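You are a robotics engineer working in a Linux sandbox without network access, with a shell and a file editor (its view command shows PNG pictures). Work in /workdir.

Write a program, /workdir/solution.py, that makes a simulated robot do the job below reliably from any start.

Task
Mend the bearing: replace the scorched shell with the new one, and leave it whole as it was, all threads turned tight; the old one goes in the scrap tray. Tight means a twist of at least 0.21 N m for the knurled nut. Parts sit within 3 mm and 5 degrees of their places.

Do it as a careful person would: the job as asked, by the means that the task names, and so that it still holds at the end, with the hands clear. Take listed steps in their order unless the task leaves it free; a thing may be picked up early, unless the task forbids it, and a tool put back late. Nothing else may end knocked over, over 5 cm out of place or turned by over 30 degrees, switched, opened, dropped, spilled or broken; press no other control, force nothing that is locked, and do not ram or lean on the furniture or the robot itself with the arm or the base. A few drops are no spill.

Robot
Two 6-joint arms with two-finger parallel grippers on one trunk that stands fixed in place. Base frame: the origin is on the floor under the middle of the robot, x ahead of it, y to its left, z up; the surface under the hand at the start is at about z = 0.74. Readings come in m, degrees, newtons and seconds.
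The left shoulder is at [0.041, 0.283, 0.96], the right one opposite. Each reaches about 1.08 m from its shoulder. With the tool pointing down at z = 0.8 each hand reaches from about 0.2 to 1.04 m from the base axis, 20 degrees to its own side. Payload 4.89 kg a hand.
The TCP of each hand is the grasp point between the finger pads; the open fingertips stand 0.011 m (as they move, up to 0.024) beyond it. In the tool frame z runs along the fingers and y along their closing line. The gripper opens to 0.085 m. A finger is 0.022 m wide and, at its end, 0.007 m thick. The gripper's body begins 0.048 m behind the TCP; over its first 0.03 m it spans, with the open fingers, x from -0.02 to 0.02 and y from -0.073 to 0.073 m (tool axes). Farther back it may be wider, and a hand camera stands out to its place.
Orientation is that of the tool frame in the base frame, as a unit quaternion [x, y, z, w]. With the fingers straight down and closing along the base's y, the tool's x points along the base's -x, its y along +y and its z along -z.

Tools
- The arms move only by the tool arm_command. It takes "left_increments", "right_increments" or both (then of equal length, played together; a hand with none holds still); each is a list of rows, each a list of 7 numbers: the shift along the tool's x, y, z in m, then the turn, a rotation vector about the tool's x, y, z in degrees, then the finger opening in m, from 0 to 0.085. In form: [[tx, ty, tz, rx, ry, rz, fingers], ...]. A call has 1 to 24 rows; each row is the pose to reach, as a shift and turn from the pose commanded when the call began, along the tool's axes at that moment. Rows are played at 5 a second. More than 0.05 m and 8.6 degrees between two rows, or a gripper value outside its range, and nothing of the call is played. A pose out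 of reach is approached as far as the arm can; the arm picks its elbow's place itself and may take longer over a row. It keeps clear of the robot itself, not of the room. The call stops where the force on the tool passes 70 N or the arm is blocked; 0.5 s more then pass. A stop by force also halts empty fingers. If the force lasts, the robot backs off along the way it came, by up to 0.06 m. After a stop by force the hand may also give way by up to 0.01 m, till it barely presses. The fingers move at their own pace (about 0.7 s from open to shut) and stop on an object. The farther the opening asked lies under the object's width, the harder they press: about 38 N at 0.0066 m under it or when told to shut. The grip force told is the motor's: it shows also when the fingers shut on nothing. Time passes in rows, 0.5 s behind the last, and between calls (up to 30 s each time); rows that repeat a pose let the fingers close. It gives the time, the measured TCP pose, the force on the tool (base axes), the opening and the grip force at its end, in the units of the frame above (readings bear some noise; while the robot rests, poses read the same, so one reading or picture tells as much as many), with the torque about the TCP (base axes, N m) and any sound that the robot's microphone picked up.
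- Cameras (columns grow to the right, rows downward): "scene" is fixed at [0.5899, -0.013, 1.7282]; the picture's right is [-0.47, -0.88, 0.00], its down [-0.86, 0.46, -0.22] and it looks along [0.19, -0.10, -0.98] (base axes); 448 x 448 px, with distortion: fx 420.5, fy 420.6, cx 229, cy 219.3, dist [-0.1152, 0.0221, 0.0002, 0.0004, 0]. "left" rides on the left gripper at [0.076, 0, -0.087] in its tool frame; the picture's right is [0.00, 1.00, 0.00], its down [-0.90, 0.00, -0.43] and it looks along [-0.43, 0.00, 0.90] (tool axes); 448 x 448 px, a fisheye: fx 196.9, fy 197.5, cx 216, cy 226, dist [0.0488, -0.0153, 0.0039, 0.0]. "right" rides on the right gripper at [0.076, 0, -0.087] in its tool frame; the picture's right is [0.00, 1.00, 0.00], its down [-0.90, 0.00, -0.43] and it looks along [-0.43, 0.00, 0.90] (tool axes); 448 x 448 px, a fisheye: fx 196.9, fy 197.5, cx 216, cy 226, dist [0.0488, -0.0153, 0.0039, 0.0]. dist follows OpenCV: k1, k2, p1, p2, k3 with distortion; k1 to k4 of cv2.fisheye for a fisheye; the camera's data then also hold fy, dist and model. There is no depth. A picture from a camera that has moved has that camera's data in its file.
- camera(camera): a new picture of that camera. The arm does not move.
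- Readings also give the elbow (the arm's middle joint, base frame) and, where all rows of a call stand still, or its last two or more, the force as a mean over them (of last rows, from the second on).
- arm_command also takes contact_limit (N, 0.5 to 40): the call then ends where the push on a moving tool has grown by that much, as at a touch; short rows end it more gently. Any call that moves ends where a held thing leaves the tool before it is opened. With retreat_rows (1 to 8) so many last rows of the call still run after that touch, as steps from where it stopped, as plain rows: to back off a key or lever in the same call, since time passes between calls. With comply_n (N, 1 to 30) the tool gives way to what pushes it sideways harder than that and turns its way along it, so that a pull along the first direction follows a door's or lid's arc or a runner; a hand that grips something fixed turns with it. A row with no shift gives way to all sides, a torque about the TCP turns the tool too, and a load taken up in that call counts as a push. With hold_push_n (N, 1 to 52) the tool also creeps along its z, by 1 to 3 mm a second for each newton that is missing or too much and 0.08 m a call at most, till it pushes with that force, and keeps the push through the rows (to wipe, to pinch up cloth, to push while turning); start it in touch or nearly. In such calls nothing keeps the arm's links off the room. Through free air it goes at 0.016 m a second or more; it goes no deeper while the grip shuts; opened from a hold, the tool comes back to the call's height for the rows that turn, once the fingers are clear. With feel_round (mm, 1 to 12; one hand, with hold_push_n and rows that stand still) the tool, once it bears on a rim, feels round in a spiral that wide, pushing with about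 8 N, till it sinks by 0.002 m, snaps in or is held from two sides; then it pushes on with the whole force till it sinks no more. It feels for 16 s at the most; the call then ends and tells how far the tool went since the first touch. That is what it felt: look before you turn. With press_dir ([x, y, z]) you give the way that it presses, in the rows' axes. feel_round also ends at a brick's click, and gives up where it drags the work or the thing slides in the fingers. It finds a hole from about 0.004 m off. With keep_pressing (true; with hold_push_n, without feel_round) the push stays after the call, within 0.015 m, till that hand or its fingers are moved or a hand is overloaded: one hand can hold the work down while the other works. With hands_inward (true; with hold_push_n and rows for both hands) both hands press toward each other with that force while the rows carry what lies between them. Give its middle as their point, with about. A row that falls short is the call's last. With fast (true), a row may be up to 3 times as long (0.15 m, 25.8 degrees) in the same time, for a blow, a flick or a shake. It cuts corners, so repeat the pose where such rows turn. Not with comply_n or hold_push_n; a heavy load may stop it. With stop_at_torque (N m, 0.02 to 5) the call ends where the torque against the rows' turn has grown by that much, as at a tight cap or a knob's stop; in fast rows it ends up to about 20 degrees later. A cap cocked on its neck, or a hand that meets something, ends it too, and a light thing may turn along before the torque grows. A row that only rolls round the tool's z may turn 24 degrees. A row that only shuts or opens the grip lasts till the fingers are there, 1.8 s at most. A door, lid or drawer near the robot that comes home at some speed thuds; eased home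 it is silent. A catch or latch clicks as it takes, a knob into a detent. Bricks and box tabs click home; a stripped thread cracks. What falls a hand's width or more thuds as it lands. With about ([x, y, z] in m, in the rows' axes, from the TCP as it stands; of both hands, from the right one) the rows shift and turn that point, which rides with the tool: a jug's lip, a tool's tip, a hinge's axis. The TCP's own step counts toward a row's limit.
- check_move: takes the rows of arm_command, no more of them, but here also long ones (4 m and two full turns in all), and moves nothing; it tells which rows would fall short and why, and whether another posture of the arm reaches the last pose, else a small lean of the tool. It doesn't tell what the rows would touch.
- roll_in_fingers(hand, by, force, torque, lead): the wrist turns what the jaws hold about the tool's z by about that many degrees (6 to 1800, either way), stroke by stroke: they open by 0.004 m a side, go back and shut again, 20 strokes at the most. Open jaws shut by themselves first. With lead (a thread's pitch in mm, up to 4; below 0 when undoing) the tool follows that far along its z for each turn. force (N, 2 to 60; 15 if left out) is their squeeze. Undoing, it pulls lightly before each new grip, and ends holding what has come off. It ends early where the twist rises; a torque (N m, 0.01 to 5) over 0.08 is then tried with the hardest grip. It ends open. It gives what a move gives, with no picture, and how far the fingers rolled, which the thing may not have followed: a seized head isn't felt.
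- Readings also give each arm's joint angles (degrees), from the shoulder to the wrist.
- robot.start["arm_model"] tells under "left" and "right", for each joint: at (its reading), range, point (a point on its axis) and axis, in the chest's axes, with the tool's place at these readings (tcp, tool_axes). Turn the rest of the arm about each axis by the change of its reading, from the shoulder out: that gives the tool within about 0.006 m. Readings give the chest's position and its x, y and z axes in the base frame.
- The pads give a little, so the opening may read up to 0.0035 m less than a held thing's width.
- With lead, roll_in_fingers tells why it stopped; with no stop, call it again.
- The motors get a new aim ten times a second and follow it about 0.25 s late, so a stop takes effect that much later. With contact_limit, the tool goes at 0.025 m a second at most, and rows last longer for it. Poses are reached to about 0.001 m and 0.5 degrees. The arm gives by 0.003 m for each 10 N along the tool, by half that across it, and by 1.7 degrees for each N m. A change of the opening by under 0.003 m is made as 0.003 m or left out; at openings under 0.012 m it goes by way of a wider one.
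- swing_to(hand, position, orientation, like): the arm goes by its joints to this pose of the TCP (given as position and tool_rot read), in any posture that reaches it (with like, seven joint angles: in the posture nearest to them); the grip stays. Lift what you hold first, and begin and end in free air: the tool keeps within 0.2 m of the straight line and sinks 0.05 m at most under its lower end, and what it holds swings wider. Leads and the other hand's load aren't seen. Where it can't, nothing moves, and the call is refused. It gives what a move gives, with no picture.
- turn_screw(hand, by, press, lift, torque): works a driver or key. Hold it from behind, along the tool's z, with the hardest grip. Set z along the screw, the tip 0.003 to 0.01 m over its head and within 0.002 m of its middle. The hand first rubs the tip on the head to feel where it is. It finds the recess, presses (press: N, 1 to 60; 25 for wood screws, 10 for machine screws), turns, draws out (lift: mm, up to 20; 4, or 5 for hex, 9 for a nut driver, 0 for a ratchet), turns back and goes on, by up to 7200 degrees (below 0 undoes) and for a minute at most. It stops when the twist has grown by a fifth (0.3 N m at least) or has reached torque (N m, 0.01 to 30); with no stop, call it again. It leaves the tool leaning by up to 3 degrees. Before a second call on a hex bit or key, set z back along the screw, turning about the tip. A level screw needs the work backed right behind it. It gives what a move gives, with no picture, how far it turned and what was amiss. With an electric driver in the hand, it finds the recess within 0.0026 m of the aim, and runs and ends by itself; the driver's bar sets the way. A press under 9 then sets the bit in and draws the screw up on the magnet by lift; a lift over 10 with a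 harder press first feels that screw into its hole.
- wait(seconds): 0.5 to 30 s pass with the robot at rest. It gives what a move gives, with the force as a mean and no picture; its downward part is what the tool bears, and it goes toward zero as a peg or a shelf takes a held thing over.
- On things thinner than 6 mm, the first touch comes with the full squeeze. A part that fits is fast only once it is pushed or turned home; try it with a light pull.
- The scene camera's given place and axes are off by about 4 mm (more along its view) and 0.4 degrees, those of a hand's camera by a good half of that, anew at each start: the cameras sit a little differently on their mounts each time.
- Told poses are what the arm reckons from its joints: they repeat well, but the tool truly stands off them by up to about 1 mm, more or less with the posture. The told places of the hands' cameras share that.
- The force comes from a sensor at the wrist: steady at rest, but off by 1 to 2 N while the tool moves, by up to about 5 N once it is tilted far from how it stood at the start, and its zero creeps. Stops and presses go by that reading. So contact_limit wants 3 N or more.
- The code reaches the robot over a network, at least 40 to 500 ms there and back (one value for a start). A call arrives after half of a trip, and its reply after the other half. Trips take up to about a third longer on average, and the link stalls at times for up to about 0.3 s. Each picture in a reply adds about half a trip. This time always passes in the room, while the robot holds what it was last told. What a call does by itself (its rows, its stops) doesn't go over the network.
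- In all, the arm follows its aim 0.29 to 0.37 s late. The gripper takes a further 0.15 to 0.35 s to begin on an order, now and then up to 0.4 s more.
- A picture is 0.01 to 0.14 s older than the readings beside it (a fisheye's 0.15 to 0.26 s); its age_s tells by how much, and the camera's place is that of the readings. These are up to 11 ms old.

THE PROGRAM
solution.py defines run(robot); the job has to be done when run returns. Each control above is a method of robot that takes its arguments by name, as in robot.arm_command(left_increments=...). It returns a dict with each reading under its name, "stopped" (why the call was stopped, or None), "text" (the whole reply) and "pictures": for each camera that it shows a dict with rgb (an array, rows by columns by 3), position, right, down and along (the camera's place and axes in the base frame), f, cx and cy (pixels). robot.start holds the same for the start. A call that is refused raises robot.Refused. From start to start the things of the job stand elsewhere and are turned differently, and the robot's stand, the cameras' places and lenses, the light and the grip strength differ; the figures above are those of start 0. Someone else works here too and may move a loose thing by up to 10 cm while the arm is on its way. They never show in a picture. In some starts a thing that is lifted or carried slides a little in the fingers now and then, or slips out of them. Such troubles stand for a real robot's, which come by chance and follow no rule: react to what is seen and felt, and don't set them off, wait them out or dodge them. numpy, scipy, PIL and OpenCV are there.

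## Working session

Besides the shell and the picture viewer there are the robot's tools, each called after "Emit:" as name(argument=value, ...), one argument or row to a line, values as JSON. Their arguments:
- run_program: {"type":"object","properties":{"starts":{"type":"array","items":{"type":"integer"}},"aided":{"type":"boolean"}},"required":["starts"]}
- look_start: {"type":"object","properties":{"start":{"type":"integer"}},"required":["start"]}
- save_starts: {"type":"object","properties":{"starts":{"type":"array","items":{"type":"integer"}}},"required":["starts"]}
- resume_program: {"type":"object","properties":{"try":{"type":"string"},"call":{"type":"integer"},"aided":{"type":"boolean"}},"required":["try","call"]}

Start 0 reads:
time: 0.0
left_position: [0.6182, 0.2078, 1.0495]
left_tool_rot: [0.0, 1.0, 0.0, 0.0]
left_wrist_force: [0.0, 0.0, 0.0]
left_moment: [0.0, 0.0, 0.0]
left_width: 0.0851
left_grip_force: 0.1
left_joint angles: [7.9, 13.4, 0.0, 88.6, 102.1, 90.0, 7.9]
left_elbow: [0.1569, 0.4, 1.373]
right_position: [0.6814, -0.2894, 1.0333]
right_tool_rot: [0.0, 1.0, 0.0, 0.0]
right_wrist_force: [0.0, 0.0, 0.0]
right_moment: [0.0, 0.0, 0.0]
right_width: 0.0851
right_grip_force: 0.0
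right_joint angles: [-0.3, 19.0, 0.0, 83.8, 102.7, 90.0, -0.3]
right_elbow: [0.1988, -0.4141, 1.3621]
chest position: [-0.0002, 0.0001, 0.96]
chest axes: [[1.0, 0.0004, 0.0], [-0.0004, 1.0, 0.0], [0.0, 0.0, 1.0]]
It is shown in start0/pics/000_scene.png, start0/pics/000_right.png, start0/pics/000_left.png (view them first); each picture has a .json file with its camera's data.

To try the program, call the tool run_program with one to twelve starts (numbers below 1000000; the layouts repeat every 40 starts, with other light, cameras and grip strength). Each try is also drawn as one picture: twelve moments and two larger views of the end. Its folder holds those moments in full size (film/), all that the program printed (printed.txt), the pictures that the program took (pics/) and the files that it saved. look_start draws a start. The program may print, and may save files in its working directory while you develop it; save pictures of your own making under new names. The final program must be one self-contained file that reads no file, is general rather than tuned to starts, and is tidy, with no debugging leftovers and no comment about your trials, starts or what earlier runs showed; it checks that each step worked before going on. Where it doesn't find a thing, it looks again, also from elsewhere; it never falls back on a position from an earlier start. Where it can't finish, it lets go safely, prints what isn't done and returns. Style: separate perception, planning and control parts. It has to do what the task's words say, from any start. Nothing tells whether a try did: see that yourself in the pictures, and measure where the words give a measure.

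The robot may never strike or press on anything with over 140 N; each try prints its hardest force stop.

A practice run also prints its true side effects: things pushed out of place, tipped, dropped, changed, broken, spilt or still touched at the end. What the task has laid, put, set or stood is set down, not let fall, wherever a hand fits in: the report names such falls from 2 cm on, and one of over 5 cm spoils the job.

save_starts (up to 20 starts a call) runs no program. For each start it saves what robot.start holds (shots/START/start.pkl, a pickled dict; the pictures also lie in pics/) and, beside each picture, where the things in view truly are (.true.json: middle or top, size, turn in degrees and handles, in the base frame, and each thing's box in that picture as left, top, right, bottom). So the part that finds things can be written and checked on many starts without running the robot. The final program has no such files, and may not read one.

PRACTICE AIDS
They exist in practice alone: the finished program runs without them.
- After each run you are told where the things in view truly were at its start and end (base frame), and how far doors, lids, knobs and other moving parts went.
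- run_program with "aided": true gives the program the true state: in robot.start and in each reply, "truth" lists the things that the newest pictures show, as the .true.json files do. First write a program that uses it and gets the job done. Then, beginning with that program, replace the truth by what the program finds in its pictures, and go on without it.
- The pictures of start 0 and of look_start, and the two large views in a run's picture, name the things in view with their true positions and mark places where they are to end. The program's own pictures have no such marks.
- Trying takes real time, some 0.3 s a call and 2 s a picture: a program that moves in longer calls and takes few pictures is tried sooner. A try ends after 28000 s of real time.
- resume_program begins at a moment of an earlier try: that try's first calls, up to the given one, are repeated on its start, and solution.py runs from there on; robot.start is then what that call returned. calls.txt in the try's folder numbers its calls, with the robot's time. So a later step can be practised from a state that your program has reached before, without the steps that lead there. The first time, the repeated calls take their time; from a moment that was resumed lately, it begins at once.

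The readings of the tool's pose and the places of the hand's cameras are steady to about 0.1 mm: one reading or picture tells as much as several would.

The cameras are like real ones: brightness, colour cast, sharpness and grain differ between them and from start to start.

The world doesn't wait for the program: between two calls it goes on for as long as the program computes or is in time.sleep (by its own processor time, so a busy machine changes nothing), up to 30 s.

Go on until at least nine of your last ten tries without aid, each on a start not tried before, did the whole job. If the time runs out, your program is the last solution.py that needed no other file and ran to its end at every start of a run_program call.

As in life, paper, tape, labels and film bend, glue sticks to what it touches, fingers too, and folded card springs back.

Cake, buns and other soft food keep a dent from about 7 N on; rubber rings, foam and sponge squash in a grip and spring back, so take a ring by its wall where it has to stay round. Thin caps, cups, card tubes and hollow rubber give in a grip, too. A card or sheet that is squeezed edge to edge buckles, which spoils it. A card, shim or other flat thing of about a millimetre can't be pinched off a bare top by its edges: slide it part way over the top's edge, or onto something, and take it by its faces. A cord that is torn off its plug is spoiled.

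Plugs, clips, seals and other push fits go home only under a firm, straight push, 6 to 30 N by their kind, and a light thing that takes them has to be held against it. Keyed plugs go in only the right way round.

```bash
cd /workdir; ls -laR . | head -50; cat start0/pics/*.json; nproc; free -g; python3 -c "import cv2, numpy, scipy; print(cv2.__version__, numpy.__version__, scipy.__version__)"; pip list 2>/dev/null
```

```text
.:
total 16
drwxr-xr-x  4 agent agent 4096 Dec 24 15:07 .
drwxr-xr-x 22 root  root  4096 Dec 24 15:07 ..
drwxr-xr-x  2 agent agent 4096 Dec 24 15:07 pics
drwxr-xr-x  3 agent agent 4096 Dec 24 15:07 start0

./pics:
total 8
drwxr-xr-x 2 agent agent 4096 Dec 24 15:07 .
drwxr-xr-x 4 agent agent 4096 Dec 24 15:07 ..

./start0:
total 12
drwxr-xr-x 3 agent agent 4096 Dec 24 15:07 .
drwxr-xr-x 4 agent agent 4096 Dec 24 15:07 ..
drwxr-xr-x 2 agent agent 4096 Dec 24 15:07 pics

./start0/pics:
total 832
drwxr-xr-x 2 agent agent   4096 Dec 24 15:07 .
drwxr-xr-x 3 agent agent   4096 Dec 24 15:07 ..
-rw-r--r-- 1 agent agent    267 Jan  1  1970 000_left.json
-rw-r--r-- 1 agent agent 240483 Jan  1  1970 000_left.png
-rw-r--r-- 1 agent agent    269 Jan  1  1970 000_right.json
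-rw-r--r-- 1 agent agent 274366 Jan  1  1970 000_right.png
-rw-r--r-- 1 agent agent    275 Jan  1  1970 000_scene.json
-rw-r--r-- 1 agent agent 312372 Jan  1  1970 000_scene.png
{"position": [0.5435, 0.207, 1.1372], "right": [-0.0012, 1.0, 0.0001], "down": [0.9029, 0.0009, 0.4298], "along": [0.4298, 0.0006, -0.9029], "f": 196.9, "cx": 216.0, "cy": 226.0, "fy": 197.5, "dist": [0.0488, -0.0153, 0.0039, 0.0], "model": "fisheye", "age_s": 0.249}{"position": [0.607, -0.2899, 1.1208], "right": [0.0002, 1.0, -0.0005], "down": [0.9032, 0.0001, 0.4292], "along": [0.4292, -0.0005, -0.9032], "f": 196.9, "cx": 216.0, "cy": 226.0, "fy": 197.5, "dist": [0.0488, -0.0153, 0.0039, 0.0], "model": "fisheye", "age_s": 0.243}{"position": [0.5899, -0.013, 1.7282], "right": [-0.4719, -0.8816, 0.0], "down": [-0.8604, 0.4606, -0.218], "along": [0.1922, -0.1029, -0.976], "f": 420.5, "cx": 229.0, "cy": 219.3, "fy": 420.6, "dist": [-0.1152, 0.0221, 0.0002, 0.0004, 0], "model": "radial", "age_s": 0.077}2
               total        used        free      shared  buff/cache   available
Mem:               3           0           3           0           0           3
Swap:              0           0           0
4.12.0 2.3.5 1.16.1
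```

View /workdir/start0/pics/000_scene.png

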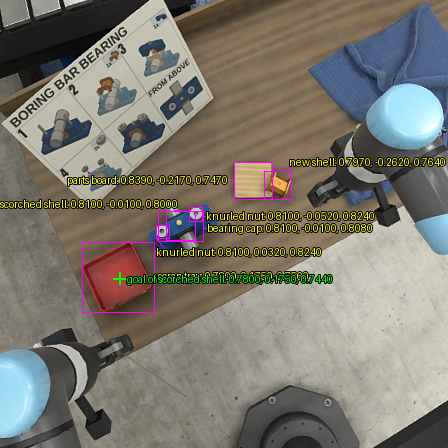

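View /workdir/start0/pics/000_right.png

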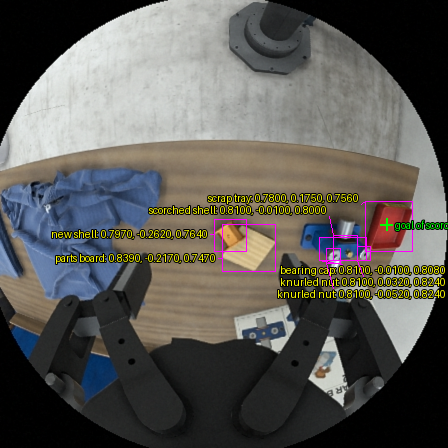

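View /workdir/start0/pics/000_left.png

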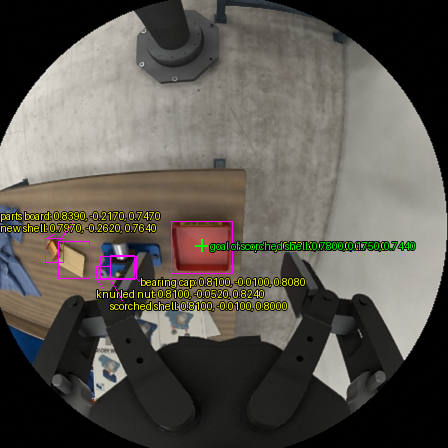

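Emit:
save_starts(
  starts=[0,1,2,3,4,5,6,7,8,9,10,11,12,13,14,15,16,17,18,19],
)

```text
shots/0: start.pkl, pics/000_scene.true.json, pics/000_right.true.json, pics/000_left.true.json
shots/1: start.pkl, pics/000_scene.true.json, pics/000_right.true.json, pics/000_left.true.json
shots/2: start.pkl, pics/000_scene.true.json, pics/000_right.true.json, pics/000_left.true.json
shots/3: start.pkl, pics/000_scene.true.json, pics/000_right.true.json, pics/000_left.true.json
shots/4: start.pkl, pics/000_scene.true.json, pics/000_right.true.json, pics/000_left.true.json
shots/5: start.pkl, pics/000_scene.true.json, pics/000_right.true.json, pics/000_left.true.json
shots/6: start.pkl, pics/000_scene.true.json, pics/000_right.true.json, pics/000_left.true.json
shots/7: start.pkl, pics/000_scene.true.json, pics/000_right.true.json, pics/000_left.true.json
shots/8: start.pkl, pics/000_scene.true.json, pics/000_right.true.json, pics/000_left.true.json
shots/9: start.pkl, pics/000_scene.true.json, pics/000_right.true.json, pics/000_left.true.json
shots/10: start.pkl, pics/000_scene.true.json, pics/000_right.true.json, pics/000_left.true.json
shots/11: start.pkl, pics/000_scene.true.json, pics/000_right.true.json, pics/000_left.true.json
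shots/12: start.pkl, pics/000_scene.true.json, pics/000_right.true.json, pics/000_left.true.json
shots/13: start.pkl, pics/000_scene.true.json, pics/000_right.true.json, pics/000_left.true.json
shots/14: start.pkl, pics/000_scene.true.json, pics/000_right.true.json, pics/000_left.true.json
shots/15: start.pkl, pics/000_scene.true.json, pics/000_right.true.json, pics/000_left.true.json
shots/16: start.pkl, pics/000_scene.true.json, pics/000_right.true.json, pics/000_left.true.json
shots/17: start.pkl, pics/000_scene.true.json, pics/000_right.true.json, pics/000_left.true.json
shots/18: start.pkl, pics/000_scene.true.json, pics/000_right.true.json, pics/000_left.true.json
shots/19: start.pkl, pics/000_scene.true.json, pics/000_right.true.json, pics/000_left.true.json
```

Emit:
save_starts(
  starts=[20,21,22,23,24,25,26,27,28,29,30,31,32,33,34,35,36,37,38,39],
)

```text
shots/20: start.pkl, pics/000_scene.true.json, pics/000_right.true.json, pics/000_left.true.json
shots/21: start.pkl, pics/000_scene.true.json, pics/000_right.true.json, pics/000_left.true.json
shots/22: start.pkl, pics/000_scene.true.json, pics/000_right.true.json, pics/000_left.true.json
shots/23: start.pkl, pics/000_scene.true.json, pics/000_right.true.json, pics/000_left.true.json
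shots/24: start.pkl, pics/000_scene.true.json, pics/000_right.true.json, pics/000_left.true.json
shots/25: start.pkl, pics/000_scene.true.json, pics/000_right.true.json, pics/000_left.true.json
shots/26: start.pkl, pics/000_scene.true.json, pics/000_right.true.json, pics/000_left.true.json
shots/27: start.pkl, pics/000_scene.true.json, pics/000_right.true.json, pics/000_left.true.json
shots/28: start.pkl, pics/000_scene.true.json, pics/000_right.true.json, pics/000_left.true.json
shots/29: start.pkl, pics/000_scene.true.json, pics/000_right.true.json, pics/000_left.true.json
shots/30: start.pkl, pics/000_scene.true.json, pics/000_right.true.json, pics/000_left.true.json
shots/31: start.pkl, pics/000_scene.true.json, pics/000_right.true.json, pics/000_left.true.json
shots/32: start.pkl, pics/000_scene.true.json, pics/000_right.true.json, pics/000_left.true.json
shots/33: start.pkl, pics/000_scene.true.json, pics/000_right.true.json, pics/000_left.true.json
shots/34: start.pkl, pics/000_scene.true.json, pics/000_right.true.json, pics/000_left.true.json
shots/35: start.pkl, pics/000_scene.true.json, pics/000_right.true.json, pics/000_left.true.json
shots/36: start.pkl, pics/000_scene.true.json, pics/000_right.true.json, pics/000_left.true.json
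shots/37: start.pkl, pics/000_scene.true.json, pics/000_right.true.json, pics/000_left.true.json
shots/38: start.pkl, pics/000_scene.true.json, pics/000_right.true.json, pics/000_left.true.json
shots/39: start.pkl, pics/000_scene.true.json, pics/000_right.true.json, pics/000_left.true.json
```

```bash
cd /workdir; ls shots/0 shots/0/pics; cat shots/0/pics/000_scene.true.json; echo; python3 -c "
import pickle
d=pickle.load(open('shots/0/start.pkl','rb'))
for k,v in d.items():
    if k!='pictures': print(k, v)
print({k:(v if k!='rgb' else v.shape) for k,v in d['pictures']['left'].items()})
"
```

```text
shots/0:
pics
start.pkl

shots/0/pics:
000_left.json
000_left.png
000_left.true.json
000_right.json
000_right.png
000_right.true.json
000_scene.json
000_scene.png
000_scene.true.json
{"time_s": 0.0, "things": [{"name": "new shell", "centre": [0.797, -0.262, 0.764], "size": [0.05, 0.045, 0.029], "yaw": 131.0, "tilt": 20, "foot_top_z": [0.74, 0.788], "box": [264, 171, 291, 199]}, {"name": "bearing cap", "centre": [0.81, -0.01, 0.808], "size": [0.112, 0.035, 0.045], "yaw": -90.0, "tilt": 0, "foot_top_z": [0.786, 0.831], "box": [158, 211, 203, 241]}, {"name": "knurled nut", "centre": [0.81, 0.032, 0.824], "size": [0.028, 0.028, 0.017], "yaw": -90.0, "tilt": 0, "foot_top_z": [0.816, 0.833], "box": [156, 225, 169, 238]}, {"name": "knurled nut", "centre": [0.81, -0.052, 0.824], "size": [0.028, 0.028, 0.017], "yaw": -90.0, "tilt": 0, "foot_top_z": [0.816, 0.833], "box": [189, 207, 202, 221]}, {"name": "scorched shell", "centre": [0.81, -0.01, 0.8], "size": [0.05, 0.045, 0.029], "yaw": -90.0, "tilt": 0, "foot_top_z": [0.786, 0.815], "box": [166, 211, 195, 240]}, {"name": "scrap tray", "top": [0.78, 0.175, 0.744], "size": [0.124, 0.114], "yaw": -90.0}, {"name": "parts board", "centre":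 [0.839, -0.217, 0.747], "size": [0.09, 0.09, 0.014], "yaw": -117.0, "tilt": 0, "foot_top_z": [0.74, 0.754], "box": [234, 162, 272, 199]}, {"name": "scrap tray", "centre": [0.78, 0.175, 0.756], "size": [0.13, 0.12, 0.032], "yaw": -90.0, "tilt": 0, "foot_top_z": [0.74, 0.772], "box": [82, 242, 154, 312]}]}
stopped None
text time: 0.0
left_position: [0.6182, 0.2078, 1.0495]
left_tool_rot: [0.0, 1.0, 0.0, 0.0]
left_wrist_force: [0.0, 0.0, 0.0]
left_moment: [0.0, 0.0, 0.0]
left_width: 0.0851
left_grip_force: 0.1
left_joint angles: [7.9, 13.4, 0.0, 88.6, 102.1, 90.0, 7.9]
left_elbow: [0.1569, 0.4, 1.373]
right_position: [0.6814, -0.2894, 1.0333]
right_tool_rot: [0.0, 1.0, 0.0, 0.0]
right_wrist_force: [0.0, 0.0, 0.0]
right_moment: [0.0, 0.0, 0.0]
right_width: 0.0851
right_grip_force: 0.0
right_joint angles: [-0.3, 19.0, 0.0, 83.8, 102.7, 90.0, -0.3]
right_elbow: [0.1988, -0.4141, 1.3621]
chest position: [-0.0002, 0.0001, 0.96]
chest axes: [[1.0, 0.0004, 0.0], [-0.0004, 1.0, 0.0], [0.0, 0.0, 1.0]]
time 0.0
left_position [0.6182, 0.2078, 1.0495]
left_tool_rot [0.0, 1.0, 0.0, 0.0]
left_wrist_force [0.0, 0.0, 0.0]
left_moment [0.0, 0.0, 0.0]
left_width 0.0851
left_grip_force 0.1
left_joint angles [7.9, 13.4, 0.0, 88.6, 102.1, 90.0, 7.9]
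left_elbow [0.1569, 0.4, 1.373]
right_position [0.6814, -0.2894, 1.0333]
right_tool_rot [0.0, 1.0, 0.0, 0.0]
right_wrist_force [0.0, 0.0, 0.0]
right_moment [0.0, 0.0, 0.0]
right_width 0.0851
right_grip_force 0.0
right_joint angles [-0.3, 19.0, 0.0, 83.8, 102.7, 90.0, -0.3]
right_elbow [0.1988, -0.4141, 1.3621]
chest position [-0.0002, 0.0001, 0.96]
chest axes [[1.0, 0.0004, 0.0], [-0.0004, 1.0, 0.0], [0.0, 0.0, 1.0]]
arm_model {'left': {'at': [7.86, 13.42, 0.0, 88.63, 102.07, 90.01, 7.88], 'range': [[-170.0, 170.0], [-95.0, 112.0], [0.0, 0.0], [2.0, 164.0], [-66.0, 273.0], [-170.0, 170.0], [-175.0, 175.0]], 'point': [[0.06, 0.42, 0.0], [0.0411, 0.2833, 0.0], [0.0411, 0.2833, 0.0], [0.1567, 0.3996, 0.4134], [0.5365, 0.3471, 0.3316], [0.5191, 0.2213, 0.3316], [0.6182, 0.2076, 0.2317]], 'axis': [[0.0, 0.0, -1.0], [0.1368, 0.9906, 0.0], [0.0, 0.0, 0.0], [0.1368, 0.9906, 0.0], [-0.1368, -0.9906, 0.0], [0.9906, -0.1368, 0.0004], [-0.0005, -0.0001, 1.0]], 'slides': [False, False, False, False, False, False, False], 'tcp': [0.6183, 0.2077, 0.0896], 'tool_axes': [[-1.0, -0.0004, -0.0005], [-0.0004, 1.0, 0.0001], [0.0005, 0.0001, -1.0]]}, 'right': {'at': [-0.31, 18.99, 0.0, 83.77, 102.75, 90.04, -0.28], 'range': [[-170.0, 170.0], [-95.0, 112.0], [0.0, 0.0], [2.0, 164.0], [-66.0, 273.0], [-170.0, 170.0], [-175.0, 175.0]], 'point': [[0.06, -0.42, 0.0], [0.0607, -0.282, 0.0], [0.0607, -0.282, 0.0], [0.1984, -0.4137, 0.4019], [0.5807, -0.4158, 0.3153], [0.5813, -0.2888, 0.3153], [0.6813, -0.2894, 0.2153]], 'axis': [[0.0, 0.0, 1.0], [0.0054, 1.0, 0.0], [0.0, 0.0, 0.0], [0.0054, 1.0, 0.0], [-0.0054, -1.0, 0.0], [-1.0, 0.0054, 0.0002], [-0.0002, -0.0008, -1.0]], 'slides': [False, False, False, False, False, False, False], 'tcp': [0.6813, -0.2895, 0.0732], 'tool_axes': [[-1.0, 0.0006, 0.0002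], [0.0006, 1.0, -0.0008], [-0.0002, -0.0008, -1.0]]}}
{'position': array([0.5435, 0.207 , 1.1372]), 'right': array([-1.2e-03,  1.0e+00,  1.0e-04]), 'down': array([9.029e-01, 9.000e-04, 4.298e-01]), 'along': array([ 4.298e-01,  6.000e-04, -9.029e-01]), 'f': 196.9, 'cx': 216.0, 'cy': 226.0, 'fy': 197.5, 'dist': array([ 0.0488, -0.0153,  0.0039,  0.    ]), 'model': 'fisheye', 'age_s': 0.249, 'rgb': (448, 448, 3)}
```

```bash
cd /workdir; mkdir -p dev view; cat > dev/mont.py <<'E'
import pickle, numpy as np, cv2, json, sys
for cam in ['scene','left','right']:
  for part in range(4):
    ims=[]
    for s in range(part*10,part*10+10):
        d=pickle.load(open(f'shots/{s}/start.pkl','rb'))
        im=d['pictures'][cam]['rgb'][:,:,::-1].copy()
        cv2.putText(im,str(s),(5,20),0,0.7,(0,255,255),2)
        ims.append(im)
    ims+= [np.zeros_like(ims[0])]*2
    cv2.imwrite(f'view/m_{cam}_{part}.png',np.vstack([np.hstack(ims[i*4:i*4+4]) for i in range(3)]))
for s in range(40):
    T={}
    for cam in ['scene','left','right']:
        for t in json.load(open(f'shots/{s}/pics/000_{cam}.true.json'))['things']:
            if 'centre' in t: T[(t['name'],tuple(t['centre']))]=t
    d=pickle.load(open(f'shots/{s}/start.pkl','rb'))
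    print(s, 'scene',d['pictures']['scene']['position'], 'L',d['left_position'],'R',d['right_position'], d['chest position'])
    for (n,c),t in T.items(): print('    ',n,c,t['size'],t['yaw'],t['tilt'],t['foot_top_z'])
E
python3 dev/mont.py > view/truths.txt; head -90 view/truths.txt
```

```text
0 scene [ 0.5899 -0.013   1.7282] L [0.6182, 0.2078, 1.0495] R [0.6814, -0.2894, 1.0333] [-0.0002, 0.0001, 0.96]
     new shell (0.797, -0.262, 0.764) [0.05, 0.045, 0.029] 131.0 20 [0.74, 0.788]
     bearing cap (0.81, -0.01, 0.808) [0.112, 0.035, 0.045] -90.0 0 [0.786, 0.831]
     knurled nut (0.81, 0.032, 0.824) [0.028, 0.028, 0.017] -90.0 0 [0.816, 0.833]
     knurled nut (0.81, -0.052, 0.824) [0.028, 0.028, 0.017] -90.0 0 [0.816, 0.833]
     scorched shell (0.81, -0.01, 0.8) [0.05, 0.045, 0.029] -90.0 0 [0.786, 0.815]
     parts board (0.839, -0.217, 0.747) [0.09, 0.09, 0.014] -117.0 0 [0.74, 0.754]
     scrap tray (0.78, 0.175, 0.756) [0.13, 0.12, 0.032] -90.0 0 [0.74, 0.772]
1 scene [0.6    0.0974 1.7338] L [0.5696, 0.2707, 1.0744] R [0.5774, -0.2654, 1.0492] [-0.0001, 0.0, 0.96]
     new shell (0.894, -0.104, 0.754) [0.05, 0.045, 0.029] -149.0 0 [0.74, 0.769]
     bearing cap (0.81, -0.01, 0.808) [0.112, 0.035, 0.045] -90.0 0 [0.786, 0.831]
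     knurled nut (0.81, 0.032, 0.824) [0.028, 0.028, 0.017] -90.0 0 [0.816, 0.833]
     knurled nut (0.81, -0.052, 0.824) [0.028, 0.028, 0.017] -90.0 0 [0.816, 0.833]
     scorched shell (0.81, -0.01, 0.8) [0.05, 0.045, 0.029] -90.0 0 [0.786, 0.815]
     parts board (0.77, -0.175, 0.747) [0.09, 0.09, 0.014] -90.0 0 [0.74, 0.754]
     scrap tray (0.78, 0.175, 0.756) [0.13, 0.12, 0.032] -90.0 0 [0.74, 0.772]
2 scene [ 0.7187 -0.2281  1.6694] L [0.5633, 0.251, 1.1027] R [0.6219, -0.2896, 1.1095] [0.0001, -0.0, 0.9599]
     new shell (0.565, -0.052, 0.754) [0.05, 0.045, 0.029] -92.0 0 [0.74, 0.769]
     bearing cap (0.61, 0.01, 0.808) [0.112, 0.035, 0.045] 0.0 0 [0.786, 0.831]
     knurled nut (0.568, 0.01, 0.824) [0.028, 0.028, 0.017] 0.0 0 [0.816, 0.833]
     knurled nut (0.652, 0.01, 0.824) [0.028, 0.028, 0.017] 0.0 0 [0.816, 0.833]
     scorched shell (0.61, 0.01, 0.8) [0.05, 0.045, 0.029] 0.0 0 [0.786, 0.815]
     leaflet (0.617, 0.235, 0.873) [0.42, 0.193, 0.265] 14.0 0 [0.74, 1.005]
3 scene [0.4844 0.0842 1.73  ] L [0.605, 0.4014, 1.1153] R [0.6542, -0.2176, 1.0314] [0.0001, 0.0001, 0.9599]
     new shell (0.859, 0.015, 0.761) [0.05, 0.045, 0.029] -58.0 17 [0.74, 0.783]
     bearing cap (0.81, 0.09, 0.808) [0.112, 0.035, 0.045] -90.0 0 [0.786, 0.831]
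     knurled nut (0.81, 0.132, 0.824) [0.028, 0.028, 0.017] -90.0 0 [0.816, 0.833]
     knurled nut (0.81, 0.048, 0.824) [0.028, 0.028, 0.017] -90.0 0 [0.816, 0.833]
     scorched shell (0.81, 0.09, 0.8) [0.05, 0.045, 0.029] -90.0 0 [0.786, 0.815]
     parts board (0.77, -0.075, 0.747) [0.09, 0.09, 0.014] -90.0 0 [0.74, 0.754]
     scrap tray (0.78, 0.275, 0.756) [0.13, 0.12, 0.032] -90.0 0 [0.74, 0.772]
4 scene [ 0.4061 -0.0633  1.6782] L [0.5761, 0.2847, 1.0897] R [0.5563, -0.2573, 1.1106] [-0.0001, 0.0001, 0.96]
     new shell (0.686, -0.218, 0.754) [0.05, 0.045, 0.029] -121.0 0 [0.74, 0.769]
     bearing cap (0.81, -0.01, 0.808) [0.112, 0.035, 0.045] -90.0 0 [0.786, 0.831]
     knurled nut (0.81, 0.032, 0.824) [0.028, 0.028, 0.017] -90.0 0 [0.816, 0.833]
     knurled nut (0.81, -0.052, 0.824) [0.028, 0.028, 0.017] -90.0 0 [0.816, 0.833]
     scorched shell (0.81, -0.01, 0.8) [0.05, 0.045, 0.029] -90.0 0 [0.786, 0.815]
     parts board (0.701, -0.126, 0.747) [0.09, 0.09, 0.014] -66.0 0 [0.74, 0.754]
     scrap tray (0.78, 0.175, 0.756) [0.13, 0.12, 0.032] -90.0 0 [0.74, 0.772]
5 scene [ 0.4309 -0.0519  1.6974] L [0.5108, 0.2311, 1.1076] R [0.6153, -0.2586, 1.0948] [-0.0001, -0.0001, 0.9601]
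     new shell (0.755, -0.17, 0.768) [0.05, 0.045, 0.029] -107.0 0 [0.754, 0.783]
     bearing cap (0.81, -0.01, 0.808) [0.112, 0.035, 0.045] -90.0 0 [0.786, 0.831]
     knurled nut (0.81, 0.032, 0.824) [0.028, 0.028, 0.017] -90.0 0 [0.816, 0.833]
     knurled nut (0.81, -0.052, 0.824) [0.028, 0.028, 0.017] -90.0 0 [0.816, 0.833]
     scorched shell (0.81, -0.01, 0.8) [0.05, 0.045, 0.029] -90.0 0 [0.786, 0.815]
     parts board (0.782, -0.204, 0.747) [0.09, 0.09, 0.014] -116.0 0 [0.74, 0.754]
6 scene [0.4926 0.0085 1.7739] L [0.6777, 0.3968, 1.0196] R [0.6446, -0.1868, 1.0484] [0.0001, -0.0001, 0.9599]
     new shell (0.743, 0.056, 0.754) [0.05, 0.045, 0.029] -94.0 0 [0.74, 0.769]
     bearing cap (0.81, -0.01, 0.808) [0.112, 0.035, 0.045] -90.0 0 [0.786, 0.831]
     knurled nut (0.81, 0.032, 0.824) [0.028, 0.028, 0.017] -90.0 0 [0.816, 0.833]
     knurled nut (0.81, -0.052, 0.824) [0.028, 0.028, 0.017] -90.0 0 [0.816, 0.833]
     scorched shell (0.81, -0.01, 0.8) [0.05, 0.045, 0.029] -90.0 0 [0.786, 0.815]
     parts board (0.77, -0.175, 0.747) [0.09, 0.09, 0.014] -90.0 0 [0.74, 0.754]
     scrap tray (0.78, 0.175, 0.756) [0.13, 0.12, 0.032] -90.0 0 [0.74, 0.772]
7 scene [ 0.5729 -0.0112  1.7048] L [0.5303, 0.182, 1.0783] R [0.5812, -0.2196, 1.0154] [0.0001, -0.0, 0.9601]
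     new shell (0.87, -0.085, 0.76) [0.05, 0.045, 0.029] -35.0 15 [0.74, 0.781]
     bearing cap (0.81, -0.01, 0.808) [0.112, 0.035, 0.045] -90.0 0 [0.786, 0.831]
     knurled nut (0.81, 0.032, 0.824) [0.028, 0.028, 0.017] -90.0 0 [0.816, 0.833]
     knurled nut (0.81, -0.052, 0.824) [0.028, 0.028, 0.017] -90.0 0 [0.816, 0.833]
     scorched shell (0.81, -0.01, 0.8) [0.05, 0.045, 0.029] -90.0 0 [0.786, 0.815]
     parts board (0.77, -0.175, 0.747) [0.09, 0.09, 0.014] -90.0 0 [0.74, 0.754]
     scrap tray (0.78, 0.175, 0.756) [0.13, 0.12, 0.032] -90.0 0 [0.74, 0.772]
8 scene [ 0.4057 -0.0563  1.6738] L [0.5995, 0.2189, 1.0179] R [0.6487, -0.3398, 1.021] [0.0, -0.0002, 0.96]
     new shell (0.706, -0.116, 0.762) [0.05, 0.045, 0.029] 7.0 24 [0.74, 0.785]
     bearing cap (0.81, -0.01, 0.808) [0.112, 0.035, 0.045] -90.0 0 [0.786, 0.831]
     knurled nut (0.81, 0.032, 0.824) [0.028, 0.028, 0.017] -90.0 0 [0.816, 0.833]
     knurled nut (0.81, -0.052, 0.824) [0.028, 0.028, 0.017] -90.0 0 [0.816, 0.833]
     scorched shell (0.81, -0.01, 0.8) [0.05, 0.045, 0.029] -90.0 0 [0.786, 0.815]
     parts board (0.694, -0.18, 0.747) [0.09, 0.09, 0.014] -83.0 0 [0.74, 0.754]
     scrap tray (0.78, 0.175, 0.756) [0.13, 0.12, 0.032] -90.0 0 [0.74, 0.772]
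9 scene [0.5757 0.0276 1.7015] L [0.5209, 0.2066, 1.0328] R [0.529, -0.1847, 1.0809] [0.0001, 0.0002, 0.9601]
     new shell (0.712, -0.219, 0.766) [0.05, 0.045, 0.029] -129.0 23 [0.74, 0.793]
     bearing cap (0.81, -0.01, 0.808) [0.112, 0.035, 0.045] -90.0 0 [0.786, 0.831]
     knurled nut (0.81, 0.032, 0.824) [0.028, 0.028, 0.017] -90.0 0 [0.816, 0.833]
     knurled nut (0.81, -0.052, 0.824) [0.028, 0.028, 0.017] -90.0 0 [0.816, 0.833]
     scorched shell (0.81, -0.01, 0.8) [0.05, 0.045, 0.029] -90.0 0 [0.786, 0.815]
     parts board (0.685, -0.169, 0.747) [0.09, 0.09, 0.014] -87.0 0 [0.74, 0.754]
     scrap tray (0.78, 0.175, 0.756) [0.13, 0.12, 0.032] -90.0 0 [0.74, 0.772]
10 scene [ 0.5321 -0.0339  1.7692] L [0.6343, 0.3344, 1.0473] R [0.5066, -0.2394, 1.1159] [0.0001, 0.0, 0.9599]
     new shell (0.865, -0.194, 0.754) [0.05, 0.045, 0.029] 179.0 0 [0.74, 0.769]
     bearing cap (0.81, -0.01, 0.808) [0.112, 0.035, 0.045] -90.0 0 [0.786, 0.831]
     knurled nut (0.81, 0.032, 0.824) [0.028, 0.028, 0.017] -90.0 0 [0.816, 0.833]
     knurled nut (0.81, -0.052, 0.824) [0.028, 0.028, 0.017] -90.0 0 [0.816, 0.833]
     scorched shell (0.81, -0.01, 0.8) [0.05, 0.045, 0.029] -90.0 0 [0.786, 0.815]
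     scrap tray (0.78, 0.175, 0.756) [0.13, 0.12, 0.032] -90.0 0 [0.74, 0.772]
11 scene [0.5543 0.0191 1.7454] L [0.549, 0.2889, 1.0372] R [0.5396, -0.2898, 1.0835] [0.0, 0.0001, 0.9599]
     new shell (0.785, -0.172, 0.762) [0.05, 0.045, 0.029] -130.0 20 [0.74, 0.785]
     bearing cap (0.81, -0.01, 0.808) [0.112, 0.035, 0.045] -90.0 0 [0.786, 0.831]
     knurled nut (0.81, 0.032, 0.824) [0.028, 0.028, 0.017] -90.0 0 [0.816, 0.833]
     knurled nut (0.81, -0.052, 0.824) [0.028, 0.028, 0.017] -90.0 0 [0.816, 0.833]
```

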